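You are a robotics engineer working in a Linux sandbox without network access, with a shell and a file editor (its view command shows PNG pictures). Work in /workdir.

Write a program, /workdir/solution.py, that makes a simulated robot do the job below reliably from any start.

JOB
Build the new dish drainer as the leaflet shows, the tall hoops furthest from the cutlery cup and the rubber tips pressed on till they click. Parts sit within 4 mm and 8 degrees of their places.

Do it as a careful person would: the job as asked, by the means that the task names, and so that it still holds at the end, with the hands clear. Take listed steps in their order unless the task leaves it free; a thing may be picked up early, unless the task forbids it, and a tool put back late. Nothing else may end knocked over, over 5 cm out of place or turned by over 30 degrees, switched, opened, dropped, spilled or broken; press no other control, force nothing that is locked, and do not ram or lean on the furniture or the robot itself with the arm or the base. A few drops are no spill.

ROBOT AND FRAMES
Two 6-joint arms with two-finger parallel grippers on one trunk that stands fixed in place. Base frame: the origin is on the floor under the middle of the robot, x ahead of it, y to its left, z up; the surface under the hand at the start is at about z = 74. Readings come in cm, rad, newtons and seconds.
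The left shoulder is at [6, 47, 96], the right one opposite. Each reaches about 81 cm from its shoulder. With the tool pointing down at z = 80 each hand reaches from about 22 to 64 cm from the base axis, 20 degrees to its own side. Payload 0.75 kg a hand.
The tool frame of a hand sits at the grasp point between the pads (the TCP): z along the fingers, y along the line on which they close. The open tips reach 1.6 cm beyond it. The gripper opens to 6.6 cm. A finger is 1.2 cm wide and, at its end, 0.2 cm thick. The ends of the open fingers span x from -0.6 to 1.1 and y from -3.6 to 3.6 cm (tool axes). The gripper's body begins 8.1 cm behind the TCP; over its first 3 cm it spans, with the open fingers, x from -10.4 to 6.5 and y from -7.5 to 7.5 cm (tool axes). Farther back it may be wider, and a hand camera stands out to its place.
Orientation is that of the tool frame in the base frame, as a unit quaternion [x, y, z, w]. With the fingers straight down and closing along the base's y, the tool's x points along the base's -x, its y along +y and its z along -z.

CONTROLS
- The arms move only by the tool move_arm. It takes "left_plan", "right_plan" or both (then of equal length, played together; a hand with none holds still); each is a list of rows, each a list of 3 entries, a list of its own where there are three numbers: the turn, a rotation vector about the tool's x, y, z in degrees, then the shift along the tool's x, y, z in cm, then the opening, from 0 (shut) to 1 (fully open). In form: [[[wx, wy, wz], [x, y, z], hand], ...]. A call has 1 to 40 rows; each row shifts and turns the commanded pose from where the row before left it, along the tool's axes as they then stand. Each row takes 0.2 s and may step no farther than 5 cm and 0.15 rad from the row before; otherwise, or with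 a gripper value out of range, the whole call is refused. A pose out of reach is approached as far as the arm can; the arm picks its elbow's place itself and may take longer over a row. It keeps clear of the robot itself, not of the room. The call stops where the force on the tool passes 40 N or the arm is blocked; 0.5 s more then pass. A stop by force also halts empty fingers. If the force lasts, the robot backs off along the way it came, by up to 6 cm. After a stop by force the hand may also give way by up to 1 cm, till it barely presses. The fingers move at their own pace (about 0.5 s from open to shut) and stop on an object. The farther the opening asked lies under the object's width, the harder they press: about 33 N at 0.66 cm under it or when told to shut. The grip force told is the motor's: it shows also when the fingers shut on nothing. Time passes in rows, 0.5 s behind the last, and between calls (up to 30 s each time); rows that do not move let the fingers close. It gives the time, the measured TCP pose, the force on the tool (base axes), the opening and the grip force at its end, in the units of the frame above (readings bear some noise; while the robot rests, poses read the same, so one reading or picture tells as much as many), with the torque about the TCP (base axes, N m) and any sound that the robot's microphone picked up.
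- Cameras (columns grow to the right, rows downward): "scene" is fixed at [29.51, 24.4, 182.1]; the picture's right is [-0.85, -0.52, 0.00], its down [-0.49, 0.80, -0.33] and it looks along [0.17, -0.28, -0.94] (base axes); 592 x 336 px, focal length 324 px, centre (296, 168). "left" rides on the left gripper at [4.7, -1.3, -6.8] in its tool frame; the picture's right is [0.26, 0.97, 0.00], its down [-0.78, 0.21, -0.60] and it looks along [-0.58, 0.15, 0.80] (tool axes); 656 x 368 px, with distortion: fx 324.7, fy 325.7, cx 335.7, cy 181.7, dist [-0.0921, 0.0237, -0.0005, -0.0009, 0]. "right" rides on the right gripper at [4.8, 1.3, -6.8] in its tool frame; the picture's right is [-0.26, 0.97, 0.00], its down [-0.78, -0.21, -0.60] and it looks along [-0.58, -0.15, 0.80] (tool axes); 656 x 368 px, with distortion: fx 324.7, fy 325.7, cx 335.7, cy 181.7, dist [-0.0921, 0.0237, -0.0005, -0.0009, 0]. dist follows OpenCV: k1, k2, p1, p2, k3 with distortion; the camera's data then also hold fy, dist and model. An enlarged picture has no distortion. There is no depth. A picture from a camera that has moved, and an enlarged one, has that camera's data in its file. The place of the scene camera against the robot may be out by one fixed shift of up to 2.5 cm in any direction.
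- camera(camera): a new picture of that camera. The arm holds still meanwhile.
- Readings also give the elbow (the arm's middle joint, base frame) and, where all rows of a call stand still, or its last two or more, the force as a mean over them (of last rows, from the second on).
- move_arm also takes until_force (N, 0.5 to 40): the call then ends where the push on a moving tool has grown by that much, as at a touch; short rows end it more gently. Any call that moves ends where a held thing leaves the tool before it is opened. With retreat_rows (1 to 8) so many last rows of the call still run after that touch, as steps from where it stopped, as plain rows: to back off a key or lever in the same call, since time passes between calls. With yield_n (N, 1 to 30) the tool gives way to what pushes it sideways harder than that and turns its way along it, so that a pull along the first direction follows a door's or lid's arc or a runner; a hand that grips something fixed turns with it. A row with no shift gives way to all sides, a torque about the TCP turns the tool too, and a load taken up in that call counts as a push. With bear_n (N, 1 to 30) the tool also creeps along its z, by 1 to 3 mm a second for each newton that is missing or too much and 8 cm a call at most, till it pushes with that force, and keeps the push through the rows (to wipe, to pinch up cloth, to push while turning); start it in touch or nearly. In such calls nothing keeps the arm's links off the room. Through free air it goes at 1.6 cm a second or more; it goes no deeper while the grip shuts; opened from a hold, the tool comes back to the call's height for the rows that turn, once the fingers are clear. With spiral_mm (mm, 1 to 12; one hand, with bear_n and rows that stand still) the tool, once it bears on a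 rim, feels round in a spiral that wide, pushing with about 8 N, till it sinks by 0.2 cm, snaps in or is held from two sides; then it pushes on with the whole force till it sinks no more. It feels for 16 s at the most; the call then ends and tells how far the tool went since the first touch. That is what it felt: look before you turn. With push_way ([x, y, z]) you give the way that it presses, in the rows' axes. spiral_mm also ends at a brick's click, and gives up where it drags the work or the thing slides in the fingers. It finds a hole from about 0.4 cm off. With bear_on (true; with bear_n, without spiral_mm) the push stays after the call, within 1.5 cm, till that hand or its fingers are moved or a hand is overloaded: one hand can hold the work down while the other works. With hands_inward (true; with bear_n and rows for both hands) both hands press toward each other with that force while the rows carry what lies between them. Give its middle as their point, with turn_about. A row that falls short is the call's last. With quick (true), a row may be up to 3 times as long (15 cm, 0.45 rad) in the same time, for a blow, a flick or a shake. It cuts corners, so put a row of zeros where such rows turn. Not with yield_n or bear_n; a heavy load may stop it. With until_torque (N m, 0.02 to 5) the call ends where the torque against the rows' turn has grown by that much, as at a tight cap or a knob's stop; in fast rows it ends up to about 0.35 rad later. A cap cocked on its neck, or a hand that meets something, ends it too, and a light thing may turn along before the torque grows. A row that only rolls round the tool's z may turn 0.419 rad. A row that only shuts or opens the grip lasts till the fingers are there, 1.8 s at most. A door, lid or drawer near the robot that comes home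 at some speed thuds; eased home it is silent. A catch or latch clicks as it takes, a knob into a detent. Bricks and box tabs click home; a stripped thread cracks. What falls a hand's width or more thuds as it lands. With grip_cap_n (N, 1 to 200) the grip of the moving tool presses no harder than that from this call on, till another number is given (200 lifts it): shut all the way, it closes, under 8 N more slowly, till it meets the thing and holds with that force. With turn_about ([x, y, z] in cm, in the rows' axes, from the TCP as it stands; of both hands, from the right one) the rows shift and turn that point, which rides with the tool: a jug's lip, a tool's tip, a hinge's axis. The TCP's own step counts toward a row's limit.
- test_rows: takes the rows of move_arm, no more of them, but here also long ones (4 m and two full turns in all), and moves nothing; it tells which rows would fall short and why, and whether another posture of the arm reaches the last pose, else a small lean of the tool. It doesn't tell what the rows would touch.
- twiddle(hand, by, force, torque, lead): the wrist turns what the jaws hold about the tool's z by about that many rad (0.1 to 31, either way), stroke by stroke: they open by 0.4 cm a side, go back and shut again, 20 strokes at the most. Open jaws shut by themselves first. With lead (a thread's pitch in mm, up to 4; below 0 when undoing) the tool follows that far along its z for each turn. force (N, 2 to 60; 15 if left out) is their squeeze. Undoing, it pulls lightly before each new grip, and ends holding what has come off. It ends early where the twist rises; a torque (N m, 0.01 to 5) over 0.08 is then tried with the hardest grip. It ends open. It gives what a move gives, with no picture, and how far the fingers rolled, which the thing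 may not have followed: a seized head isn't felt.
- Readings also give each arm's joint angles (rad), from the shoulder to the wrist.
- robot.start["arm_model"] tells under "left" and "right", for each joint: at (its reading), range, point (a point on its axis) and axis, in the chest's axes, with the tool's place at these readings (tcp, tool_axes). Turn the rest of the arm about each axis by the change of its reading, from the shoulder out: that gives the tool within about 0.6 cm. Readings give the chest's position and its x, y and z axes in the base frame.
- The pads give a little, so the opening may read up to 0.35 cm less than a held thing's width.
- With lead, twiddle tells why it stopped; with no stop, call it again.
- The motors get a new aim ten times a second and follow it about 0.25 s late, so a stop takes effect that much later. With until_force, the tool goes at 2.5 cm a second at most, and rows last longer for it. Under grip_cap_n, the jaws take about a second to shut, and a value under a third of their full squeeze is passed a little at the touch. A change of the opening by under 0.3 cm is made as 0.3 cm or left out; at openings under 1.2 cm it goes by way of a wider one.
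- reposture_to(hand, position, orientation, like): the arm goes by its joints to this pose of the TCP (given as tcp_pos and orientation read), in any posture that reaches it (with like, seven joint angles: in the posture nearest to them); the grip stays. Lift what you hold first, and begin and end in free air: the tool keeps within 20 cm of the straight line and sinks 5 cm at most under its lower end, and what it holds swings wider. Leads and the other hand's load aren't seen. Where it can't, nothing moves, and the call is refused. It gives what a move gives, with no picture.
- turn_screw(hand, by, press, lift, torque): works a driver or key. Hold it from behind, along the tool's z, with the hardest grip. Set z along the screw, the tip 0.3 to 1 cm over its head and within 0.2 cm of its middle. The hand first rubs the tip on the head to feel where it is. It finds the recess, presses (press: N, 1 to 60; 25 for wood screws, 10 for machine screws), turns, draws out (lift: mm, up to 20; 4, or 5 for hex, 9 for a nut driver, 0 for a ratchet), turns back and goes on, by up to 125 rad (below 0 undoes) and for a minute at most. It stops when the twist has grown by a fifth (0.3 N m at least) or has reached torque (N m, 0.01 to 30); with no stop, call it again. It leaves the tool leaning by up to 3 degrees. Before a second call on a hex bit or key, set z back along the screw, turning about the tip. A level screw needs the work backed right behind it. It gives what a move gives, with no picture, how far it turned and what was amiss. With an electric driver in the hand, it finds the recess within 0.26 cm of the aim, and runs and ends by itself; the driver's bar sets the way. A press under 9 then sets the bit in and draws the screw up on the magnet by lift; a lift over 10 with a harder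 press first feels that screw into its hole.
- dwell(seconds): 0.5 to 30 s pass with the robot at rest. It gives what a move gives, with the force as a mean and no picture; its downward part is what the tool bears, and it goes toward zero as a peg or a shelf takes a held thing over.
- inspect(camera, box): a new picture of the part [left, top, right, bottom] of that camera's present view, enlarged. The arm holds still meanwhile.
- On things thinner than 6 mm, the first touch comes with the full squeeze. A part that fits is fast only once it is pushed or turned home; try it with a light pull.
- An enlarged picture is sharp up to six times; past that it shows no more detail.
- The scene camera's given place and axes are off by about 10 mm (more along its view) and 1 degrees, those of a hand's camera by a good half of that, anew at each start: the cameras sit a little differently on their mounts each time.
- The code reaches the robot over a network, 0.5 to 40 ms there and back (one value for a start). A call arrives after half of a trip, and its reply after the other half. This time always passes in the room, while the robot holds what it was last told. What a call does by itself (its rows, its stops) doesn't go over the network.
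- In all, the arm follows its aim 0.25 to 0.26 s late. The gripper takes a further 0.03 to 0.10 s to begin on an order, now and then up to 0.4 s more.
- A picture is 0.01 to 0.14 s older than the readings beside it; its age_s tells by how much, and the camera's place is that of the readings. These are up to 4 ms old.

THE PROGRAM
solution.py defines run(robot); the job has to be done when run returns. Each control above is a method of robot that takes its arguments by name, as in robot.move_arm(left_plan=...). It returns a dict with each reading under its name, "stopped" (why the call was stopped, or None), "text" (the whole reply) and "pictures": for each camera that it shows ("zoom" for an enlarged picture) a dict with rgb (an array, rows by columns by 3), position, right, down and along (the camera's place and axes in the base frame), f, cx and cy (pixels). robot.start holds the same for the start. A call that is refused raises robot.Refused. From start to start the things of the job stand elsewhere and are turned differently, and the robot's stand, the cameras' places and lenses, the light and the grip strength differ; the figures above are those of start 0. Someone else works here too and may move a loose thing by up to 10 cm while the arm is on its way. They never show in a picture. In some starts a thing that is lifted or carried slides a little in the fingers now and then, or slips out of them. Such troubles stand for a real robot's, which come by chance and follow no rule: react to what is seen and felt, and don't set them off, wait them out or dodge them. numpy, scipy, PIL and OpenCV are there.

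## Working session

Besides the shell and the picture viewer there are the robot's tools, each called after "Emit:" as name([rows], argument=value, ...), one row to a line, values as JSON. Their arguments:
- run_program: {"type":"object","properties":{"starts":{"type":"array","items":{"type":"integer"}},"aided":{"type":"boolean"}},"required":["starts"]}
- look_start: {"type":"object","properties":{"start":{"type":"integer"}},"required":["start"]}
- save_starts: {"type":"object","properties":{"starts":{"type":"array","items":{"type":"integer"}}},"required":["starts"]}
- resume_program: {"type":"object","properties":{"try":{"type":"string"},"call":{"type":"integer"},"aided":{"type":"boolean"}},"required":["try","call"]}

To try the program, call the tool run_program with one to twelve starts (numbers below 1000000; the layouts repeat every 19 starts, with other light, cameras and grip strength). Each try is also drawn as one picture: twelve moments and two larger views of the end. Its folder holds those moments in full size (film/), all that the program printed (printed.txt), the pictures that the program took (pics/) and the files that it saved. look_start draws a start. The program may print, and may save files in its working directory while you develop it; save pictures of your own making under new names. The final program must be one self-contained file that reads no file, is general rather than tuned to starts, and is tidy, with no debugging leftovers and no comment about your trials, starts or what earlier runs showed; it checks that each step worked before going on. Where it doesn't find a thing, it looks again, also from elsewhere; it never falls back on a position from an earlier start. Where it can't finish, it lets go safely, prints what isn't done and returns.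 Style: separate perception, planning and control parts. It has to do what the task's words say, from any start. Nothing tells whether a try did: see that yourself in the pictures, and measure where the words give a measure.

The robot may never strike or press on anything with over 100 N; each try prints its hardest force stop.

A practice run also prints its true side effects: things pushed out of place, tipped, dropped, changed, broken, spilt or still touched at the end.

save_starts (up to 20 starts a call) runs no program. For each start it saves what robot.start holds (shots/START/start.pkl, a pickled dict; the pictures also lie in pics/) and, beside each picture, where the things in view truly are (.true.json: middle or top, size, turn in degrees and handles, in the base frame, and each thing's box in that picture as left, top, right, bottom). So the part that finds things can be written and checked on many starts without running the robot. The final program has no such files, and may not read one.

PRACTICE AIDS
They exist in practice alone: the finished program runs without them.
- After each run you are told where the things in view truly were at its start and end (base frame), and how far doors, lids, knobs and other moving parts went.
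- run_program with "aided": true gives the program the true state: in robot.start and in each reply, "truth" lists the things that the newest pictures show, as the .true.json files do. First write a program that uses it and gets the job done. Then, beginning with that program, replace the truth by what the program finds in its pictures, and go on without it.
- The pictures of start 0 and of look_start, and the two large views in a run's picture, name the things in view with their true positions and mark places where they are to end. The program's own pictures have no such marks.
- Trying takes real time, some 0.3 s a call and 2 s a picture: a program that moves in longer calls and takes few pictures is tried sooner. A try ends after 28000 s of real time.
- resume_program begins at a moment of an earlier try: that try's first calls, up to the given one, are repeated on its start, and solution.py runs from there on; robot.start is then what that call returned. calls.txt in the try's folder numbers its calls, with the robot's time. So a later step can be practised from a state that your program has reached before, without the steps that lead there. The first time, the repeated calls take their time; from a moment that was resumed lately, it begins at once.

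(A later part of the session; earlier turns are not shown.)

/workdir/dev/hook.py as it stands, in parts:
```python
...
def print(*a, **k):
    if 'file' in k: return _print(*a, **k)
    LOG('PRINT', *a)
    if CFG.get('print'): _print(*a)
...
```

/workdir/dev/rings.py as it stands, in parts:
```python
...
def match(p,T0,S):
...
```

```bash
cd /workdir; cat src/44_fit.py; ls runs/056_start522 | tr '\n' ' ' | cut -c1-1500; cat dev/tips.py
```

```text
# ======================================================================================
# Perception: fitting a body's outline to pictures
# ======================================================================================
def hulls(view, body, frame):
    """For each piece: its corners on the outline, as points and as pixels."""
    points = apply(frame, body.corners)
    pixels = view.project(points).astype(np.float32)
    for span in body.spans:
        order = cv2.convexHull(pixels[span], returnPoints=False)[:, 0] + span.start
        yield points[order], pixels[order]


def covered(view, things):
    """The view with pictures of the depth and the material of its blockers and of these (body, pose) pairs."""
    shapes = []
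    for body, frame in [*view.blockers, *things]:
        local = apply(inverse(view.pose) @ frame, body.corners)
        if local[:, 2].max() < 1:
            continue
        pixels = view.project(np.c_[local[:, :2], np.maximum(local[:, 2], 0.5)], np.eye(4))
        if np.all(pixels.max(axis=0) > 0) and np.all(pixels.min(axis=0) < view.size):
            pixels, firsts = pixels.round().astype(np.int32), [span.start for span in body.spans]
            depths = np.add.reduceat(local[:, 2], firsts) / np.diff([*firsts, len(local)])
            shapes += [(depth, MATERIALS.index(material), pixels[span])
                       for depth, span, material in zip(depths, body.spans, body.materials) if depth > 0]
    view.cover = np.empty((*view.size[::-1], 2), np.float32)
    cv2.rectangle(view.cover, (0, 0), view.size.tolist(), (1e3, -1), cv2.FILLED)
    for depth, material, pixels in sorted(shapes, key=lambda shape: -shape[0]):
        cv2.fillConvexPoly(view.cover, cv2.convexHull(pixels), (float(depth), material))
    return view


def lookup(image, pixels):
    column, row = np.moveaxis(np.clip(pixels.round().astype(int), 0, np.subtract(image.shape[1::-1], 1)), -1, 0)
    return image[row, column]


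# A body that is sought around guess. Spread tells how far it may be turned and shifted in the axes of pivot.
# Nothing of it shows below floor.
Subject = collections.namedtuple("Subject", "body guess pivot spread floor")


class Outline:
    """The part of a body's outline that shows in one view."""

    def __init__(self, view, body, frame, floor):
        self.view, spacing = view, min(0.3, body.size / 20)
        points, normals, kinds, mask = [], [], [], np.zeros(view.size[::-1], np.uint8)
        for material, (corners, pixels) in zip(body.materials, hulls(view, body, frame)):
            cv2.fillConvexPoly(mask, (pixels * 16).astype(np.int32), 1, shift=4)
            corners, sides = np.vstack([corners, corners[:1]]), np.roll(pixels, -1, axis=0) - pixels
            way = np.r_[0, np.cumsum(np.linalg.norm(np.diff(corners, axis=0), axis=1))]
            at = np.arange(spacing / 2, way[-1], spacing)
            points.append(np.column_stack([np.interp(at, way, column) for column in corners.T]))
            normals.append(unit(sides[np.searchsorted(way, at) - 1] @ [[0, -1], [1, 0]]))
            kinds += [MATERIALS.index(material)] * len(at)
        points, normals, kinds = np.vstack(points), np.vstack(normals), np.array(kinds, int)
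        pixels, depth = view.project(points), np.maximum(view.depth(points), 1)
        across = normals * (view.focal[0] / depth)[:, None]
        keep = view.inside(pixels, 2) & (points[:, 2] > floor) & (depth > 3)
        keep &= lookup(mask, pixels + normals * 1.5 + across * 0.05) == 0
        for offset in (0.12, 0.3) if body is HOLES else (-0.15, 0.0, 0.15, 0.3):
            near, material = lookup(view.cover, pixels + across * offset).T
            keep &= (near > depth + 0.5) & (material != kinds) & (material != MATERIALS.index("robot"))
        self.points, self.normals, self.across = points[keep], normals[keep], across[keep]
        self.pixels, self.kinds = pixels[keep], kinds[keep]
        self.coarseness = np.maximum(depth[keep] / view.focal[0] / 0.07, 1)

    def tones(self, offsets):
        """The picture's tones on lines across the outline."""
        tones = np.zeros((len(self.kinds), len(offsets)), np.float32)
        for kind in set(self.kinds):
            chosen = self.kinds == kind
            lines = self.pixels[chosen, None] + self.across[chosen, None] * offsets[:, None]
            tones[chosen] = sample(self.view.tone(MATERIALS[kind]), lines)
        return tones

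    def slopes(self, pivot):
        """How far each outline point moves outward as the body turns and shifts in the axes of pivot."""
        rays = self.view.pose[:3, :2] @ self.normals.T
        sight = unit(self.points - self.view.pose[:3, 3])
        along = self.view.pose[:3, 2]
        outward = (rays.T - along * (np.sum(rays.T * sight, axis=1) / (sight @ along))[:, None]) @ pivot[:3, :3]
        return np.c_[np.cross(apply(inverse(pivot), self.points), outward), outward]


def edge_strength(tones, width):
    """From 0 to 1: how clearly the tone falls outward over this many steps."""
    fall = -ndimage.gaussian_filter1d(tones, width, axis=1, order=1, mode="nearest") * width * 2.5
    return np.tanh(np.maximum(fall, 0))


def doubt(subject, covariance):
    """The standard deviation of a subject's marks, given that of its turn and shift."""
    arms = apply(inverse(subject.pivot) @ subject.guess, subject.body.marks)
    slopes = np.concatenate([np.cross(np.eye(3), arms[:, None]), np.broadcast_to(np.eye(3), (8, 3, 3))], axis=1)
    slopes = slopes @ subject.pivot[:3, :3].T * [1, 1, 0.6]
    return np.sqrt(np.einsum("nik,ij,njk", slopes, covariance, slopes) / 8)


class Fit:
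    """The pose of a subject that best explains some covered views. Quality is the share of its outline that was met."""

    STEP, FEWEST = 0.025, 12

    def __init__(self, views, subject):
        self.views, self.subject, self.spread = views, subject, np.asarray(subject.spread, float)
        self.step, self.count, self.quality, self.doubt = np.zeros(6), 0, 0.0, np.inf
        if self._search() and self._refine(0.2) and self._refine(0.1):
            self._refine(0.06)

    @property
    def pose(self):
        return nudged(self.subject.pivot, self.step) @ inverse(self.subject.pivot) @ self.subject.guess

    @property
    def evenness(self):
        """From 0 to 1: how evenly the outline is met all round. The edge of some other thing meets one side only."""
        met = np.split(self.matched, np.cumsum([len(outline.points) for outline in self.outlines])[:-1])
        bias = sum(np.linalg.norm(outline.normals[hits].sum(axis=0)) for outline, hits in zip(self.outlines, met))
        return 1 - bias / self.matched.sum()

    def _measure(self, reach):
        subject, offsets = self.subject, np.arange(-round(reach / self.STEP), round(reach / self.STEP) + 1) * self.STEP
        self.outlines = [Outline(view, subject.body, self.pose, subject.floor) for view in self.views]
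        self.count = sum(len(outline.points) for outline in self.outlines)
        pivot = shifted(subject.pivot, subject.pivot[:3, :3] @ self.step[3:])
        return (offsets, np.vstack([outline.tones(offsets) for outline in self.outlines]),
                np.vstack([outline.slopes(pivot) for outline in self.outlines]))

    def _search(self):
        """Tries many poses, closer and closer round the best."""
        subject = self.subject
        size = np.linalg.norm(apply(inverse(subject.pivot) @ subject.guess, subject.body.corners), axis=1).max()
        _, tones, slopes = self._measure(min(0.4 + 2.5 * (self.spread[:3].max() * size + self.spread[3:].max()), 3.5))
        if self.count < self.FEWEST:
            return False
        chosen = np.unique(np.linspace(0, self.count - 1, 220).astype(int))
        tones, slopes = tones[chosen], (slopes[chosen] * self.spread / self.STEP).astype(np.float32)
        random, last = np.random.default_rng(0), tones.shape[1] - 1
        tries = random.normal(size=(2000, 6)) * random.uniform(0.2, 1.3, (2000, 1))
        for width in (8, 6, 4, 3, 2):
            strength = edge_strength(tones, width)
            places = np.clip((tries.astype(np.float32) @ slopes.T + (last + 1) / 2).astype(np.int32), 0, last)
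            score = strength[np.arange(len(chosen)), places].mean(axis=1) - 0.004 * np.sum(tries ** 2, axis=1)
            best = tries[np.argsort(-score)[:25]]
            stride = np.linalg.cholesky(np.linalg.inv(slopes.T @ slopes / len(slopes) / width ** 2 + np.eye(6)))
            tries = np.vstack([best, np.repeat(best, 28, axis=0) + random.normal(size=(700, 6)) @ stride.T * 0.45])
        self.step = best[0] * self.spread
        return True

    def _refine(self, window):
        """Moves the outline onto the nearest edges within this distance."""
        offsets, tones, slopes = self._measure(window + 0.3)
        if self.count < self.FEWEST:
            self.quality = 0.0
            return False
        fall = -ndimage.gaussian_filter1d(tones, 1.6, axis=1, order=1, mode="nearest") * 4
        peak = np.argmax(np.tanh(fall) * np.exp(-0.5 * (offsets / window) ** 2), axis=1)
        edges = offsets[peak]
        for _ in range(3):
            share = np.maximum(fall, 1e-6) ** 2 * np.exp(-0.5 * ((offsets - edges[:, None]) / 0.06) ** 2)
            edges = share @ offsets / share.sum(axis=1)
        coarseness = np.concatenate([outline.coarseness for outline in self.outlines])
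        strength = np.tanh(np.maximum(fall[np.arange(self.count), peak], 0) * 2 * coarseness)
        rows, change = np.c_[slopes, np.ones(self.count)], np.zeros(7)
        prior = np.diag(1 / np.r_[self.spread, 0.04] ** 2)
        for scale in (window, window / 2, 0.04, 0.04):
            weight = (strength / (1 + ((edges - rows @ change) / scale / coarseness) ** 2) / 0.08 / coarseness) ** 2
            covariance = np.linalg.inv(rows.T * weight @ rows + prior)
            change = covariance @ (rows.T * weight @ edges - prior @ np.r_[self.step, 0])
        self.step = np.r_[rotation_vector(rotation(change[:3]) @ rotation(self.step[:3])), self.step[3:] + change[3:6]]
        inner, outer = (tones[np.arange(self.count), np.clip(peak + step, 0, len(offsets) - 1)] for step in (-8, 8))
        self.matched = (abs(edges - rows @ change) < 0.08 * coarseness) & (strength > 0.45) & (inner - outer > 0.15)
        self.quality = self.matched.sum() / sum(SHOWING[outline.kinds].sum() for outline in self.outlines)
        self.doubt = doubt(self.subject, covariance[:6, :6])
        return True
calls.txt dbg film film.png log.txt moves.pkl pics printed.txt search_086.pkl search_087.pkl search_088.pkl search_089.pkl search_090.pkl search_091.pkl search_092.pkl search_093.pkl search_094.pkl search_095.pkl search_096.pkl search_097.pkl search_098.pkl search_099.pkl search_100.pkl search_102.pkl search_103.pkl search_104.pkl search_105.pkl search_106.pkl search_107.pkl search_108.pkl search_109.pkl search_110.pkl search_111.pkl search_112.pkl search_113.pkl search_114.pkl search_116.pkl search_117.pkl search_118.pkl search_119.pkl search_120.pkl search_121.pkl search_122.pkl search_123.pkl search_124.pkl search_125.pkl search_126.pkl search_127.pkl search_128.pkl solution.py state 
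import re,glob,sys
for f in sorted(sum([glob.glob('/workdir/runs/%s*/log.txt'%r) for r in sys.argv[1:]],[])):
    L=open(f).read().split('\n'); post=None; rec=None; out=[]
    num=lambda s:[float(x) for x in re.findall(r'-?\d+\.?\d*',s)]
    for l in L:
        if 'at_rest post[' in l: post=num(l.split('[')[1])
        if '> insert tip' in l: rec=dict(h=l.split('seat tip ')[1].split('(')[0]+l.split(' p')[-1][:2],b=[],q=[])
        if rec is None: continue
        if '= measure' in l and 'fit' in l: m=re.search(r'q(\S+) n\d+ v(\d) d(\S+)',l); rec['q'].append('%s/%s/%s'%(m[1][1:],m[2],m[3][2:]))
        if 'in_hand tip[' in l: rec['l']=num(l.split('[')[1])[4]
        if '_line_up tip' in l: rec['m']=l.split('->')[1].strip()
        if 'bear' in l: v=num(l.split('bear')[1]); rec['b'].append('%d:%.2f(%.1f)'%(v[0],v[3],(v[1]**2+v[2]**2)**.5))
        if 'heard: snap' in l: rec['b'].append('*')
        if '_press' in l:
            z=num(l.split('[')[1])[2]-post[2]-11 if '[' in l else 9
            print(f.split('/')[3][:3],f.split('/')[3][9:],rec['h'],*rec['q'],'l',rec.get('l'),'m',rec.get('m'),*rec['b'],'OK' if 'True' in l else 'FAIL %.2f'%z); rec=None
```

```bash
cd /workdir; python3 dev/tips.py 042 044 049 050 051 056 > /tmp/tips.txt; wc -l /tmp/tips.txt; python3 - <<'E'
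import re,numpy as np
R=[]
for l in open('/tmp/tips.txt'):
    t=l.split()
    qs=[x for x in t if re.match(r'\d\.\d\d/\d/',x)]
    if len(qs)<2: print('odd',l.strip()); continue
    q=float(qs[1].split('/')[0]); R.append(q)
    if q<0.97 or 'FAIL' in l or '18:' in l or float(t[t.index('l')+1])>4: print(l.strip())
print(np.percentile(R,[0,5,10,25,50,75,100]))
E
cat dev/hook.py | cut -c1-200 | head -150
```

```text
157 /tmp/tips.txt
odd 042 107 r40 .66/3/038 .01/5/067 l 2.1 m 0.03 6:0.46(0.3) * 10:0.07(0.1) OK
odd 042 107 r50 .66/2/056 .71/5/085 l 3.4 m 0.03 6:0.65(0.1) * 10:0.27(0.0) OK
odd 042 107 r20 .56/2/052 .94/4/065 l 1.5 m 0.08 * 6:0.12(0.2) OK
odd 042 110 l50 .68/2/055 .96/4/064 l 2.7 m 0.06 6:0.44(0.1) * 10:0.08(0.1) OK
odd 042 110 l40 .54/2/057 .01/5/068 l 1.0 m 0.07 6:0.36(0.3) * 10:-0.07(0.3) OK
odd 042 110 r50 .61/2/058 .92/5/068 l 1.1 m 0.04 6:0.43(0.1) * 10:0.00(0.0) OK
odd 042 111 r40 .60/2/052 .90/5/071 l 3.7 m 0.04 6:0.47(0.2) * 10:0.07(0.2) OK
odd 042 111 r50 .77/2/056 .99/5/064 l 1.2 m 0.08 6:0.46(0.2) * 10:0.02(0.1) OK
odd 042 111 r29 .31/2/063 .14/5/074 l 2.2 m 0.02 6:0.45(0.3) * 10:0.05(0.2) OK
odd 042 115 l50 .71/2/054 .09/5/068 l 1.7 m 0.05 6:0.43(0.1) * 10:0.01(0.1) OK
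odd 042 115 l40 .61/2/042 .01/5/080 l 0.7 m 0.05 6:0.44(0.2) * 10:0.02(0.1) OK
odd 042 115 r50 .59/2/044 .01/5/092 l 0.3 m 0.08 6:0.36(0.1) * 10:-0.07(0.2) OK
odd 042 118 r40 .60/2/045 .08/3/069 l 1.0 m 0.07 6:0.40(0.1) * 10:-0.02(0.1) OK
odd 042 118 l20 .68/2/055 .04/3/070 l 1.1 m 0.07 * 6:0.05(0.1) OK
odd 042 118 r30 .69/2/058 .11/3/068 l 0.1 m 0.06 * 6:0.12(0.2) OK
odd 042 119 r30 .73/2/053 .09/3/069 l 2.3 m 0.11 6:0.47(0.2) * 10:0.06(0.2) OK
odd 042 119 r40 .39/2/069 .94/5/063 l 0.8 m 0.03 6:0.53(0.1) * 10:0.07(0.0) OK
odd 042 119 r19 .52/2/048 .05/4/066 l 1.4 m 0.04 6:0.38(0.2) * 10:-0.00(0.1) OK
odd 042 121 l50 .76/2/042 .06/5/065 l 3.3 m 0.06 6:0.44(0.2) * 10:0.01(0.1) OK
odd 042 121 l19 .67/2/057 .09/3/066 l 1.5 m 0.06 6:0.49(0.1) * 10:0.04(0.1) OK
odd 042 121 r50 .70/2/050 .80/3/067 l 0.4 m 0.08 6:0.39(0.2) * 10:-0.00(0.1) OK
odd 042 123 r29 .45/2/069 .99/5/068 l 2.2 m 0.07 * 6:0.01(0.1) OK
odd 042 123 r39 .79/2/046 .93/5/063 l 1.0 m 0.13 6:0.41(0.2) * 10:0.02(0.1) OK
odd 042 123 r20 .40/2/061 .11/4/070 l 1.5 m 0.07 * 6:0.04(0.1) OK
odd 044 140 l50 .72/2/046 .76/3/070 l 1.2 m 0.01 6:0.44(0.2) * 10:0.03(0.2) OK
odd 044 140 l20 .58/2/069 .94/4/069 l 1.3 m 0.07 * 6:0.28(0.3) OK
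odd 044 140 r49 .79/2/041 .92/5/091 l 1.9 m 0.06 6:0.50(0.2) * 10:0.05(0.1) OK
odd 044 141 r40 .49/2/047 .05/5/065 l 1.4 m 0.09 6:0.32(0.2) * 10:0.05(0.2) OK
odd 044 141 r49 .68/2/047 .01/4/065 l 2.2 m 0.03 6:0.50(0.1) * 10:0.08(0.1) OK
odd 044 141 r30 .73/2/053 .10/3/062 l 0.8 m 0.06 6:0.44(0.2) * 10:0.02(0.1) OK
odd 044 142 r29 .71/2/059 .10/5/068 l 2.6 m 0.02 6:0.48(0.2) * 10:0.10(0.1) OK
odd 044 142 r40 .61/2/053 .91/5/083 l 0.9 m 0.05 6:0.35(0.1) * 10:0.05(0.0) OK
odd 044 142 r20 .54/2/060 .84/5/082 l 0.7 m 0.03 6:0.48(0.2) * 10:0.09(0.0) OK
odd 044 143 r19 .72/2/045 .91/4/063 l 0.9 m 0.05 6:0.36(0.1) * 10:-0.04(0.1) OK
odd 044 143 r40 .53/2/065 .92/4/068 l 1.5 m 0.05 6:0.43(0.2) * 10:0.02(0.1) OK
odd 044 143 r9  .72/2/047 .01/5/061 l 1.3 m 0.05 6:0.35(0.2) * 10:-0.09(0.2) OK
odd 044 144 r50 .53/2/054 .81/5/074 l 1.3 m 0.06 6:0.52(0.1) * 10:0.07(0.1) OK
odd 044 144 l30 .71/2/054 .97/5/061 l 2.9 m 0.04 6:0.49(0.2) * 10:0.05(0.1) OK
odd 044 144 r40 .59/2/045 .99/5/066 l 1.9 m 0.09 6:0.50(0.1) * 10:0.06(0.1) OK
odd 044 145 r40 .63/2/054 .94/5/060 l 3.0 m 0.04 6:0.55(0.2) * 10:0.15(0.1) OK
odd 044 145 r50 .75/2/056 .92/3/070 l 1.7 m 0.02 6:0.42(0.1) * 10:0.03(0.1) OK
odd 044 145 r20 .67/2/051 .88/5/094 l 0.4 m 0.06 6:0.44(0.2) * 10:0.09(0.1) OK
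odd 044 146 r49 .73/2/047 .92/5/067 l 2.9 m 0.06 6:0.57(0.3) 10:0.43(0.3) * 14:0.08(0.2) OK
odd 044 146 l19 .75/2/069 .05/4/070 l 2.2 m 0.08 6:0.42(0.2) * 10:0.04(0.1) OK
odd 044 146 r40 .76/2/041 .00/5/066 l 1.1 m 0.02 6:0.41(0.2) * 10:0.02(0.1) OK
odd 044 148 l49 .71/2/047 .02/5/078 l 4.7 m 0.07 6:1.17(0.3) 10:1.15(0.4) FAIL 1.23
odd 044 148 l55 .79/2/047 .99/3/062 l 0.7 m 0.06 6:0.57(0.1) * 10:0.14(0.1) OK
odd 044 148 l40 .66/2/059 .84/5/073 l 2.7 m 0.06 6:0.39(0.2) * 10:-0.03(0.1) OK
odd 044 148 r50 .59/2/053 .00/5/078 l 0.9 m 0.06 6:0.45(0.2) * 10:0.04(0.1) OK
odd 049 149 r40 .58/2/055 .97/4/067 l 0.2 m 0.07 6:0.47(0.1) * 10:0.02(0.0) OK
odd 049 149 r50 .67/2/049 .99/3/064 l 2.2 m 0.03 6:0.51(0.1) * 10:0.11(0.2) OK
odd 049 149 r30 .62/2/058 .14/3/061 l 0.9 m 0.06 * 6:0.11(0.1) OK
odd 049 150 r9  .59/2/059 .96/4/073 l 0.5 m 0.03 6:0.48(0.1) 10:0.45(0.2) 14:0.33(0.3) * 18:-0.12(0.5) OK
odd 049 150 r29 .70/2/053 .08/4/066 l 1.7 m 0.04 6:0.44(0.2) * 10:-0.01(0.1) OK
odd 049 150 r9  .71/2/058 .04/5/073 l 0.9 m 0.05 6:0.34(0.2) * 10:-0.06(0.1) OK
odd 049 151 r39 .61/2/059 .93/3/069 l 1.7 m 0.08 6:0.50(0.2) * 10:0.04(0.1) OK
odd 049 151 l0  .75/2/044 .01/5/068 l 0.9 m 0.03 6:0.40(0.2) * 10:-0.03(0.1) OK
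odd 049 151 r20 .67/2/044 .02/4/065 l 0.4 m 0.07 6:0.40(0.1) * 10:-0.04(0.1) OK
odd 049 152 r30 .75/2/056 .92/4/066 l 0.7 m 0.05 6:0.48(0.3) * 10:0.05(0.1) OK
odd 049 152 r39 .71/2/054 .02/5/072 l 0.9 m 0.05 6:0.37(0.2) * 10:-0.02(0.1) OK
odd 049 152 r19 .73/2/048 .08/5/079 l 2.6 m 0.06 6:0.45(0.2) * 10:0.05(0.2) OK
odd 049 153 l50 .66/2/055 .10/4/062 l 1.9 m 0.06 6:0.41(0.1) * 10:-0.04(0.0) OK
odd 049 153 l39 .75/2/055 .98/5/063 l 3.1 m 0.08 6:0.47(0.2) * 10:0.06(0.0) OK
odd 049 153 r59 .71/2/045 .73/5/071 l 0.4 m 0.14 6:1.14(0.3) 10:1.10(0.4) FAIL 1.24
odd 049 153 r60 .52/2/064 .74/5/078 l 0.8 m 0.07 6:1.02(0.2) 10:0.97(0.3) FAIL 1.09
odd 049 153 r60 .59/2/053 .74/5/081 l 1.3 m 0.04 6:1.13(0.3) 10:1.08(0.4) FAIL 1.33
odd 049 153 r62 .69/2/051 .74/5/074 l 2.6 m 0.04 6:1.15(0.3) 10:1.13(0.3) FAIL 1.32
odd 049 153 r60 .73/2/040 .73/5/072 l 1.5 m 0.03 6:1.17(0.3) 10:1.16(0.3) FAIL 1.27
odd 049 153 r60 .76/2/044 .88/5/069 l 1.0 m 0.07 6:1.11(0.3) 10:1.08(0.3) FAIL 1.22
odd 049 153 r60 .73/2/040 .76/5/087 l 0.6 m 0.06 6:1.09(0.3) 10:1.08(0.3) FAIL 1.22
odd 049 153 r61 .56/2/057 .77/5/070 l 1.5 m 0.05 6:1.19(0.3) 10:1.16(0.4) FAIL 1.43
odd 049 153 r61 .61/2/045 .77/5/080 l 2.0 m 0.03 FAIL 1.33
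odd 049 153 r60 .41/2/064 .77/5/070 l 1.1 m 0.03 6:1.09(0.2) 10:1.07(0.2) FAIL 1.23
odd 049 153 r60 .72/2/041 .69/5/075 l 0.7 m 0.09 6:1.13(0.3) 10:1.09(0.3) FAIL 1.24
odd 049 153 r60 .73/2/045 .78/5/069 l 1.0 m 0.03 FAIL 1.37
odd 049 153 r60 .53/2/055 .66/5/082 l 1.1 m 0.05 FAIL 1.40
odd 049 153 r60 .59/2/057 .80/5/075 l 1.1 m 0.05 6:1.10(0.2) 10:1.08(0.3) FAIL 1.31
odd 049 153 r60 .74/2/044 .74/5/069 l 2.0 m 0.06 6:1.19(0.3) 10:1.16(0.3) FAIL 1.31
odd 049 153 r63 .65/2/052 .76/5/073 l 3.2 m 0.06 6:1.20(0.3) 10:1.15(0.4) FAIL 1.29
odd 049 159 l30 .75/2/052 .11/5/082 l 1.4 m 0.04 6:0.41(0.2) * 10:-0.02(0.1) OK
odd 049 159 l20 .58/2/064 .02/5/071 l 2.3 m 0.03 6:0.45(0.2) * 10:0.01(0.0) OK
odd 049 159 r50 .73/2/040 .93/4/068 l 0.5 m 0.02 6:0.47(0.1) * 10:0.04(0.0) OK
odd 049 161 r30 .68/2/061 .92/5/074 l 1.9 m 0.02 6:0.42(0.3) * 10:0.05(0.1) OK
odd 049 161 r39 .71/2/048 .87/4/063 l 1.3 m 0.03 6:0.39(0.1) * 10:-0.00(0.1) OK
odd 049 161 r20 .44/2/056 .86/5/103 l 1.3 m 0.06 6:0.39(0.2) * 10:-0.04(0.1) OK
odd 049 167 l50 .78/2/051 .83/5/063 l 1.7 m 0.05 6:0.44(0.1) * 10:0.01(0.1) OK
odd 049 167 l39 .41/2/067 .01/4/067 l 0.8 m 0.03 6:0.45(0.1) * 10:0.02(0.1) OK
odd 049 167 r50 .50/2/058 .03/5/062 l 1.8 m 0.03 6:0.54(0.1) * 10:0.13(0.1) OK
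odd 050 154 l49 .72/2/057 .93/5/091 l 1.9 m 0.06 6:0.32(0.1) * 10:-0.08(0.1) OK
odd 050 154 l0  .68/2/053 .91/5/080 l 0.5 m 0.07 * 6:0.01(0.0) OK
odd 050 154 r40 .67/2/058 .14/3/070 l 0.5 m 0.12 6:0.46(0.1) * 10:0.06(0.1) OK
odd 050 155 r30 .60/2/053 .12/3/064 l 1.7 m 0.07 6:0.44(0.2) * 10:0.05(0.1) OK
odd 050 155 r40 .46/2/046 .06/3/067 l 0.6 m 0.03 6:0.35(0.1) * 10:-0.08(0.1) OK
odd 050 155 r20 .68/2/044 .10/3/068 l 1.1 m 0.06 6:0.41(0.2) * 10:-0.02(0.1) OK
odd 050 156 r50 .67/2/050 .98/5/075 l 1.2 m 0.05 6:0.46(0.1) * 10:0.04(0.0) OK
odd 050 156 l19 .70/2/056 .03/4/061 l 0.7 m 0.04 * 6:-0.03(0.1) OK
odd 050 156 r29 .73/2/045 .94/5/065 l 0.6 m 0.09 6:0.42(0.2) * 10:0.04(0.1) OK
odd 050 157 r30 .64/2/053 .04/4/064 l 1.5 m 0.02 6:0.42(0.2) * 10:-0.04(0.0) OK
odd 050 157 r40 .61/2/060 .06/4/068 l 1.3 m 0.06 6:0.42(0.2) * 10:0.01(0.1) OK
odd 050 157 r10 .65/2/053 .03/5/076 l 0.6 m 0.07 6:0.43(0.2) * 10:0.01(0.1) OK
odd 050 158 l39 .68/2/067 .02/4/068 l 1.6 m 0.07 6:0.47(0.2) * 10:0.02(0.1) OK
odd 050 158 l30 .68/2/054 .03/4/067 l 1.7 m 0.06 6:0.39(0.2) * 10:0.01(0.1) OK
odd 050 158 r50 .67/2/046 .89/5/072 l 1.7 m 0.02 6:0.47(0.1) * 10:0.01(0.1) OK
odd 050 160 r40 .41/2/050 .07/5/071 l 1.1 m 0.03 6:0.48(0.1) * 10:0.04(0.0) OK
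odd 050 160 r50 .73/2/050 .87/3/069 l 1.4 m 0.03 6:0.51(0.2) * 10:0.09(0.1) OK
odd 050 160 r30 .66/2/050 .05/3/064 l 1.1 m 0.06 6:0.44(0.2) * 10:0.05(0.1) OK
odd 050 162 r19 .61/2/048 .03/4/069 l 1.1 m 0.08 6:0.33(0.2) * 10:-0.07(0.1) OK
odd 050 162 r39 .62/2/047 .88/4/063 l 0.2 m 0.09 6:0.44(0.1) * 10:-0.02(0.0) OK
odd 050 162 r10 .54/2/066 .09/4/063 l 1.6 m 0.08 6:0.38(0.1) * 10:-0.03(0.1) OK
odd 050 172 l49 .77/2/054 .95/5/072 l 1.0 m 0.03 6:0.50(0.2) * 10:0.12(0.2) OK
odd 050 172 l39 .78/2/051 .02/3/069 l 1.4 m 0.05 6:0.50(0.2) * 10:0.02(0.1) OK
odd 050 172 r50 .49/2/049 .04/4/063 l 1.2 m 0.02 6:0.39(0.2) * 10:-0.02(0.1) OK
odd 051 163 r50 .45/2/054 .90/4/062 l 2.0 m 0.05 6:0.46(0.0) * 10:0.02(0.1) OK
odd 051 163 l29 .70/2/062 .05/5/069 l 3.1 m 0.07 6:0.42(0.3) * 10:0.12(0.3) OK
odd 051 163 r39 .67/2/045 .01/5/074 l 1.0 m 0.04 6:0.46(0.2) * 10:-0.00(0.1) OK
odd 051 164 r40 .55/2/050 .95/4/069 l 2.4 m 0.11 6:0.56(0.2) * 10:0.15(0.1) OK
odd 051 164 r49 .58/2/056 .95/4/063 l 0.9 m 0.02 6:0.47(0.1) * 10:0.05(0.0) OK
odd 051 164 r20 .65/2/054 .82/5/073 l 0.3 m 0.08 6:0.47(0.2) * 10:0.07(0.0) OK
odd 051 165 r50 .73/2/046 .98/4/070 l 2.6 m 0.01 6:0.43(0.2) * 10:0.06(0.2) OK
odd 051 165 l20 .61/2/052 .03/3/069 l 2.7 m 0.05 * 6:0.03(0.1) OK
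odd 051 165 r40 .61/2/049 .04/5/076 l 0.9 m 0.06 6:0.44(0.1) * 10:0.01(0.0) OK
odd 051 166 r50 .55/3/042 .04/4/067 l 0.8 m 0.03 6:0.44(0.2) * 10:0.04(0.2) OK
odd 051 166 l30 .75/2/048 .99/4/064 l 4.0 m 0.03 6:0.45(0.2) * 10:0.00(0.2) OK
odd 051 166 r40 .76/2/045 .05/5/064 l 2.2 m 0.00 6:0.44(0.3) * 10:-0.02(0.1) OK
odd 051 168 r40 .60/2/054 .02/5/065 l 1.5 m 0.06 6:0.45(0.2) * 10:0.02(0.1) OK
odd 051 168 r49 .75/2/049 .97/5/082 l 0.8 m 0.02 6:0.45(0.1) * 10:0.05(0.0) OK
odd 051 168 r30 .52/2/060 .03/5/073 l 2.6 m 0.05 6:0.51(0.2) * 10:0.07(0.1) OK
odd 051 177 l40 .72/2/050 .02/3/069 l 1.1 m 0.06 * 6:0.05(0.1) OK
odd 051 177 l30 .69/3/040 .03/3/064 l 1.6 m 0.03 6:0.42(0.1) * 10:-0.02(0.1) OK
odd 051 177 r50 .64/2/052 .06/5/071 l 0.4 m 0.01 6:0.40(0.2) * 10:0.00(0.2) OK
odd 051 191 l49 .74/2/048 .99/3/070 l 2.8 m 0.03 6:0.42(0.1) * 10:0.02(0.1) OK
odd 051 191 l40 .56/2/055 .10/3/069 l 0.6 m 0.07 6:0.51(0.2) * 10:0.07(0.2) OK
odd 051 191 r50 .60/2/051 .02/5/098 l 0.3 m 0.03 6:0.34(0.1) * 10:-0.10(0.1) OK
odd 056 169 r10 .50/2/055 .06/4/064 l 2.0 m 0.05 * 6:0.01(0.0) OK
odd 056 169 r30 .77/2/052 .10/3/058 l 0.3 m 0.01 6:0.36(0.2) * 10:-0.03(0.0) OK
odd 056 169 r9  .68/2/062 .04/5/066 l 2.3 m 0.02 6:0.26(0.2) * 10:-0.14(0.2) OK
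odd 056 170 r40 .72/2/044 .94/5/068 l 2.5 m 0.04 6:0.42(0.2) * 10:-0.01(0.1) OK
odd 056 170 l10 .71/2/048 .98/5/076 l 4.2 m 0.03 6:0.34(0.2) * 10:-0.09(0.1) OK
odd 056 170 r20 .76/2/047 .94/5/076 l 1.1 m 0.04 * 6:0.07(0.1) OK
odd 056 171 r30 .61/2/047 .06/5/061 l 0.7 m 0.03 6:0.40(0.2) * 10:-0.00(0.1) OK
odd 056 171 r39 .74/2/057 .94/5/086 l 0.8 m 0.09 6:0.44(0.1) * 10:0.04(0.1) OK
odd 056 171 r20 .65/2/046 .02/5/082 l 1.4 m 0.06 6:0.37(0.2) * 10:-0.05(0.0) OK
odd 056 173 l40 .69/2/045 .89/5/105 l 0.8 m 0.06 6:0.41(0.2) * 10:0.01(0.1) OK
odd 056 173 l0  .53/2/059 .80/5/075 l 1.0 m 0.06 6:0.33(0.1) * 10:0.01(0.1) OK
odd 056 173 r40 .66/2/048 .88/3/068 l 0.9 m 0.03 6:0.60(0.2) * 10:0.17(0.1) OK
odd 056 174 r30 .77/2/050 .06/3/068 l 1.1 m 0.05 6:0.45(0.2) * 10:0.00(0.1) OK
odd 056 174 r40 .54/2/052 .93/5/065 l 0.6 m 0.07 6:0.42(0.1) * 10:0.02(0.0) OK
odd 056 174 r9  .42/2/054 .03/5/070 l 1.7 m 0.05 6:0.44(0.2) * 10:-0.03(0.1) OK
odd 056 175 r49 .67/2/056 .84/5/070 l 1.0 m 0.04 6:0.46(0.1) * 10:0.02(0.0) OK
odd 056 175 l20 .72/2/065 .03/3/070 l 0.5 m 0.05 6:0.46(0.3) * 10:0.05(0.1) OK
odd 056 175 r29 .73/2/042 .14/3/067 l 2.0 m 0.04 6:0.43(0.2) * 10:0.03(0.1) OK
odd 056 186 l49 .67/2/052 .78/5/079 l 1.6 m 0.07 6:0.32(0.1) * 10:-0.13(0.1) OK
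odd 056 186 l40 .58/2/062 .83/5/083 l 1.0 m 0.08 6:0.47(0.1) * 10:0.10(0.0) OK
odd 056 186 r50 .52/2/049 .94/4/068 l 1.0 m 0.04 6:0.50(0.1) * 10:0.05(0.1) OK
odd 056 522 r30 .61/2/049 .06/4/067 l 1.3 m 0.07 6:0.51(0.2) * 10:0.09(0.1) OK
odd 056 522 r40 .73/2/054 .92/3/069 l 1.4 m 0.06 6:0.55(0.3) 10:0.10(0.2) 14:-1.56(0.2) 18:-2.31(0.4) 22:-2.91(0.7) FAIL 1.39
odd 056 522 r41 .57/3/060 .83/5/078 l 23.0 m 0.06 6:0.83(0.3) 10:0.76(0.4) 14:0.28(0.3) 18:-1.87(0.3) FAIL 9.00
# ---------------- development hook (never part of the final file) ----------------
import os, time, pickle, traceback, re, sys
np.set_printoptions(precision=2, suppress=True, linewidth=200)
_L = dict(depth=0, calls=0, clock=0.0, pic=0, t0=time.time(), truth={})
def LOG(*a):
    with open('log.txt', 'a') as f: print('%4d %4.0f ' % (_L['calls'], _L['clock']) + ' ' * _L['depth'], *a, file=f)
def _pz(T): return '[%.2f %.2f %.2f h%.0f l%.1f]' % (*T[:3, 3], np.degrees(heading(T)), np.degrees(lean(T)))
def _d(o):
    if isinstance(o, Part): return o.kind.name + _pz(o.pose)
    if isinstance(o, Arm): return o.hand
    if isinstance(o, Seat): return 'seat ' + o.kind.name
    if isinstance(o, Hold):
        g = o.grasp.frame
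        return '%s(%.1f,%.1f,%.1f p%d l%d c%.1f)' % (o.arm.hand[0], *apply(g, [.15, 0, .6]), np.degrees(np.arccos(np.clip(-g[2, 2], -1, 1))), np.degrees(np.arcsin(min(1, abs(g[2, 1])))), o.cost)
    if isinstance(o, Plan): return 'plan %.1f %s %s %s' % (o.cost, _d(o.first), o.way, _d(o.second)) if o.way else 'noplan'
    if isinstance(o, Fit): return 'fit q%.2f n%d v%d d%.3f step %s %s' % (o.quality, o.count, len(o.views), o.doubt, np.degrees(o.step[:3]).round(1), o.step[3:].round(2))
    if isinstance(o, (float, np.floating)): return '%.2f' % o
    if isinstance(o, (bool, np.bool_, int, str)): return str(o)
    if type(o) is tuple: return ' '.join(map(_d, o))
    return ''
class _Robot:
    def __init__(s, r): s.r = r; s.start = r.start; s.Refused = r.Refused
    def __getattr__(s, n):
        def call(**k):
            _L['calls'] += 1
            try: o = getattr(s.r, n)(**k)
            except s.Refused as e:
                LOG('REFUSED', n, str(e)[:200]); raise
            _L['clock'] = o.get('clock', _L['clock']); _L['last'] = o
            odd = [l for l in o['text'].split('\n') if l.strip() and not re.match(r'stops so far|(left|right)_|clock|chest|Picture|picture|(left|right) joints allow', l)]
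            odd = [l for l in odd if l not in _L.setdefault('plain', set())]
            if n in ('camera', 'inspect'): odd = []
            if odd or o['stopped']: LOG('!!', n, o['stopped'], ' | '.join(odd)[:260], [o.get(h + '_joint angles') for h in HANDS] if o['stopped'] or 'leant' in o['text'] else '')
            for t in o.get('truth') or []: _L['truth'].setdefault(t['name'], []).append(t)
            return o
        return call
def _draw(f):
    ims = []; k = 0
    for o in getattr(f, 'outlines', []):
        im = (255 * (o.view.rgb / 255.) ** .65).astype(np.uint8)
        for p in o.pixels:
            ok = f.matched[k] if hasattr(f, 'matched') and k < len(f.matched) else 0
            cv2.circle(im, tuple(int(round(a)) for a in p), 1, (0, 255, 0) if ok else (255, 0, 0), -1); k += 1
        ims.append(cv2.resize(im, (492, 276), interpolation=cv2.INTER_AREA))
    return ims
def _save(ims, name):
    if not ims: return ''
    os.makedirs('dbg', exist_ok=True); _L['pic'] += 1; n = '%03d_%s' % (_L['pic'], name)
    cv2.imwrite('dbg/' + n + '.jpg', np.hstack(ims)[:, :, ::-1], [cv2.IMWRITE_JPEG_QUALITY, 80]); return n
def _wrap(cls, name, pre=True):
    f = getattr(cls, name)
    def g(self, *a, **k):
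        head = ' '.join(x for x in map(_d, a) if x)
        if pre: LOG('>', name, head)
        _L['depth'] += 1; _L['fit'] = None
        try: r = f(self, *a, **k)
        except Trouble as e:
            _L['depth'] -= 1; LOG('X', name, e, _fitinfo(name, True)); raise
        _L['depth'] -= 1
        after = ' '.join(_d(x) for x in a if isinstance(x, Part))
        if isinstance(r, Fit): _L['fit'] = r
        info = _fitinfo(name, r is None and name == 'measure')
        if not pre: LOG('=', name, head if not after else after, '->', _d(r) if not isinstance(r, Fit) else '', info)
        return r
    setattr(cls, name, g)
def _fitinfo(name, bad):
    f = _L.get('fit'); _L['fit'] = None
    if f is None or name not in ('measure', 'glance'): return ''
    if bad or f.quality < CFG.get('keep', 0.5):
        pickle.dump((f.views, f.subject), open('fit_%03d.pkl' % (_L['pic'] + 1), 'wb'))
    return _d(f) + ' ' + _save(_draw(f), name)
_fi = Fit.__init__
def _fi2(s, *a, **k): _fi(s, *a, **k); _L['fit'] = s
Fit.__init__ = _fi2
for c, names in [(Handler, 'pick hand_over set_down insert draw_deck put_away'), (Inspector, 'calibrate'), (Job, 'survey recover find_anew check')]:
    for n in names.split(): _wrap(c, n)
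for c, names in [(Inspector, 'measure glance deck _deck_anew in_hand at_rest near_hand'), (Job, 'choose'), (Arm, 'settle'), (Handler, '_line_up _lower _press _tip_in'), (Mover, 'park')]:
    for n in names.split(): _wrap(c, n, False)
_lw = Handler._lower
def _lw2(s, part, goal):
    r = _lw(s, part, goal)
    LOG('LOWERED', part.kind.name, r, '%.2f %.2f' % s._offset(part, goal))
    if not r and CFG.get('diag'):
        try:
            told = apply(part.pose, part.body.feet) - apply(goal, part.body.feet)
            f = None
            if f:
                seen = apply(f.pose, part.body.feet) - apply(goal, part.body.feet)
                LOG('DIAG told', told[[0, -1]].round(2).tolist(), 'seen', seen[[0, -1]].round(2).tolist(), 'lean %.1f %.1f' % (np.degrees(lean(part.pose)), np.degrees(lean(f.pose))))
            o = part.holder.partner; v = o.camera.zoom(apply(goal, block(part.body.low - 1, np.r_[part.body.high[:2] + 1, 3])), o.q)
            LOG(_save([(255 * (v.rgb / 255.) ** .55).astype(np.uint8)], 'feet'))
        except Trouble as e: LOG('DIAG failed', e)
    return r
Handler._lower = _lw2
_ti = Handler._line_up
def _ti2(s, part, goal):
    if part.body.hollow: LOG('CORNER', goal[:2, 2].round(2))
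    return _ti(s, part, goal)
Handler._line_up = _ti2
_gl = Arm.glide
def _gl2(s, tool, speed=6.0, *a):
    _gl(s, tool, speed, *a)
    if speed in (2, 2.4) and CFG.get('slow'): LOG('slow miss', (s.tool - tool)[:3, 3].round(2), 'turn %.1f' % np.degrees(gap(s.tool, tool)[1]))
Arm.glide = _gl2
_ww = Inspector.which_way_round
def _ww2(s, arm, part):
    fits = []; f0 = s._fit
    s._fit = lambda *a: fits.append(f0(*a)) or fits[-1]
    before = _pz(part.pose)
    try: _ww(s, arm, part)
    finally: del s._fit
    fits = fits[-2 - part.kind.stands:]
    pickle.dump((fits[0].views, fits[0].subject), open('way_%03d.pkl' % (_L['pic'] + 1), 'wb'))
    LOG('PRINT WAY', part.kind.name, before, '->', _pz(part.pose), *['%.2f' % f.quality for f in fits], _save(_draw(fits[0])[:3] + _draw(fits[1])[:3], 'way'))
Inspector.which_way_round = _ww2
_ho = Sights.held_out
def _ho2(s, arm):
    r = _ho(s, arm); LOG('HELD OUT', len(r)); return r
Sights.held_out = _ho2
_se = Job.seated
def _se2(s, seat):
    if seat.base and not seat.base.part: return _se(s, seat)
    p = seat.part; g = s.world.seat_pose(seat); r = inverse(g) @ p.pose
    if getattr(p, '_shown', None) is p.relative: return _se(s, seat)
    p._shown = p.relative
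    LOG('SEATED', p.kind.name, (apply(r, p.body.middle) - p.body.middle).round(2), 'lean %.1f' % np.degrees(lean(r)), 'turn %.1f' % np.degrees(wrapped(heading(r), np.pi)) if p.kind.turns == 2 else '')
    return _se(s, seat)
Job.seated = _se2
_sj = Arm.set_jaws
def _sj2(s, o):
    _sj(s, o)
    if o == 0: LOG('gripped', s.hand, s.opening)
Arm.set_jaws = _sj2
_be = Arm.bear
def _be2(s, q, f, *a):
    _be(s, q, f, *a)
    if f: LOG('bear', f, 'off', (s.tool[:3, 3] - s.chain.tool(q)[:3, 3]).round(2), 'F', s.reply[s.hand + '_contact_force'], 'turn %.1f' % np.degrees(gap(s.tool, s.chain.tool(q))[1]))
Arm.bear = _be2
_ca = Calibration.add
def _ca2(s, v, m):
    r = _ca(s, v, m); _L.setdefault('cal', []).append(int(r)); _L['calobj'] = s; return r
Calibration.add = _ca2
_sf = Search.find
def _sf2(s, kind, most, things, upright):
    r = _sf(s, kind, most, things, upright)
    ims = []
    for v in s.views:
        im = (255 * (v.rgb / 255.) ** .65).astype(np.uint8)
        for T in r:
            for _, px in hulls(v, kind.body, T): cv2.polylines(im, [px.round().astype(np.int32)], True, (0, 255, 0))Traceback (most recent call last):
  File "<stdin>", line 9, in <module>
    return _quantile_unchecked(
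        a, q, axis, out, overwrite_input, method, keepdims, weights)
    return _ureduce(a,
                    func=_quantile_ureduce_func,
    ...<5 lines>...
                    overwrite_input=overwrite_input,
                    method=method)
    r = func(a, **kwargs)
    result = _quantile(arr,
                       quantiles=q,
    ...<2 lines>...
                       out=out,
                       weights=wgt)
    slices_having_nans = np.isnan(arr[-1, ...])
                                  ~~~^^^^^^^^^
IndexError: index -1 is out of bounds for axis 0 with size 0
```

```bash
cd /workdir; ls runs/056_start522/state | tr '\n' ' '; sed -n 150,260p dev/hook.py | cut -c1-220; sed -i "s/if bad or f.quality < CFG.get('keep', 0.5):/if bad or f.quality < CFG.get('keep', 0.5) or CFG.get('keeptips') and f.subject.body is TIP.body and f.subject.floor == 0:/" dev/hook.py
```

```text
00_104.pkl 01_163.pkl 02_235.pkl 03_311.pkl 04_369.pkl 05_455.pkl 06_518.pkl 07_598.pkl 08_664.pkl 09_748.pkl 10_808.pkl 11_857.pkl 12_925.pkl 13_978.pkl 14_1020.pkl             for _, px in hulls(v, kind.body, T): cv2.polylines(im, [px.round().astype(np.int32)], True, (0, 255, 0))
        ims.append(cv2.resize(im, (492, 276), interpolation=cv2.INTER_AREA))
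    bad = len(r) < most
    if (bad or not upright) and CFG.get('keepsearch'): pickle.dump((s.views, s.low, kind.name, things), open('search_%03d.pkl' % (_L['pic'] + 1), 'wb'))
    LOG('find', kind.name, len(r), 'of', most, *map(_pz, r), _save(ims, 'find') if bad or not upright else '')
    return r
Search.find = _sf2
class _Stop(BaseException): pass
class _P(pickle.Pickler):
    def persistent_id(s, o):
        if isinstance(o, _Robot): return 'robot'
        for k, v in globals().items():
            if o is v and isinstance(v, (Kind, Body)): return k
        if isinstance(o, Body):
            for k, v in globals().items():
                if isinstance(v, Kind) and v.body is o: return k + '.body'
        if isinstance(o, type) and o.__name__ in globals() and globals()[o.__name__] is o and o.__module__ == __name__: return o.__name__
class _U(pickle.Unpickler):
    def persistent_load(s, k): return _L['robot'] if k == 'robot' else eval(k)
class pickle_:
    loads = staticmethod(pickle.loads)
    @staticmethod
    def dump(o, f): _P(f).dump(o); f.close()
_pk = pickle; pickle = pickle_
_ch = Job.choose
def _ch2(s, seat):
    k = s.seats.index(seat)
    if k >= CFG.get('stop', 99): raise _Stop()
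    if k != _L.get('seat'):
        _L['seat'] = k
        if k == 0 and 'calobj' in _L:
            LOG('cal', ''.join(map(str, _L['cal'])), 'table %.2f' % s.world.table, _pz(s.world.deck), *[np.degrees(a.chain.error[:6]).round(1) for a in s.world.arms.values()])
        os.makedirs('state', exist_ok=True); pickle.dump(s, open('state/%02d_%d.pkl' % (k, _L['calls']), 'wb'))
        LOG('==== seat', k, seat.kind.name, 'real %.0f' % (time.time() - _L['t0']))
    return _ch(s, seat)
Job.choose = _ch2
_fo = Arm.follow
def _fo2(s, path, *a, **k):
    q0, t0, a0 = s.q, s.trim.copy(), s.aim
    try: _fo(s, path, *a, **k)
    except Trouble:
        LOG('FOLLOW FAILED', s.hand, 'from', q0, 'aim', a0, 'path', np.array(path)[[0, -1]].round(2).tolist(), len(path), 'at', s.q); raise
    _L.setdefault('moves', []).append((s.hand, len(path), k.get('learn', 0), q0, path[-1], s.aim, s.q, s.way.copy(), t0, s.chain.load(s.q), s.chain.jacobian(s.q)))
Arm.follow = _fo2
_print = print
def print(*a, **k):
    if 'file' in k: return _print(*a, **k)
    LOG('PRINT', *a)
    if CFG.get('print'): _print(*a)
_run = run
def run(robot):
    robot = _L['robot'] = _Robot(robot)
    try:
        if CFG.get('states'): CFG['state'] = CFG['states'][int(os.getcwd().split('start')[-1])]
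        if CFG.get('state'):
            job = _U(open(CFG['state'], 'rb')).load(); _L['calls'] = int(CFG['state'].split('_')[-1][:-4])
            for p in job.world.parts: p.home = getattr(p, 'home', p.pose)
            for h, a in job.world.arms.items(): a.partner = job.world.arms[OTHER[h]]
            if 'script' in CFG: CFG['script'](job)
            else: job.complete(); job.leave()
        elif 'script' in CFG: CFG['script'](Job(robot))
        else: _run(robot)
    except _Stop: pass
    except Exception:
        LOG(traceback.format_exc()); _print(traceback.format_exc()[-300:])
    pickle.dump(_L.get('moves'), open('moves.pkl', 'wb'))
    import resource; LOG('END real %.0f cpu %.0f mb %.0f' % (time.time() - _L['t0'], time.process_time(), resource.getrusage(0).ru_maxrss / 1024))
```

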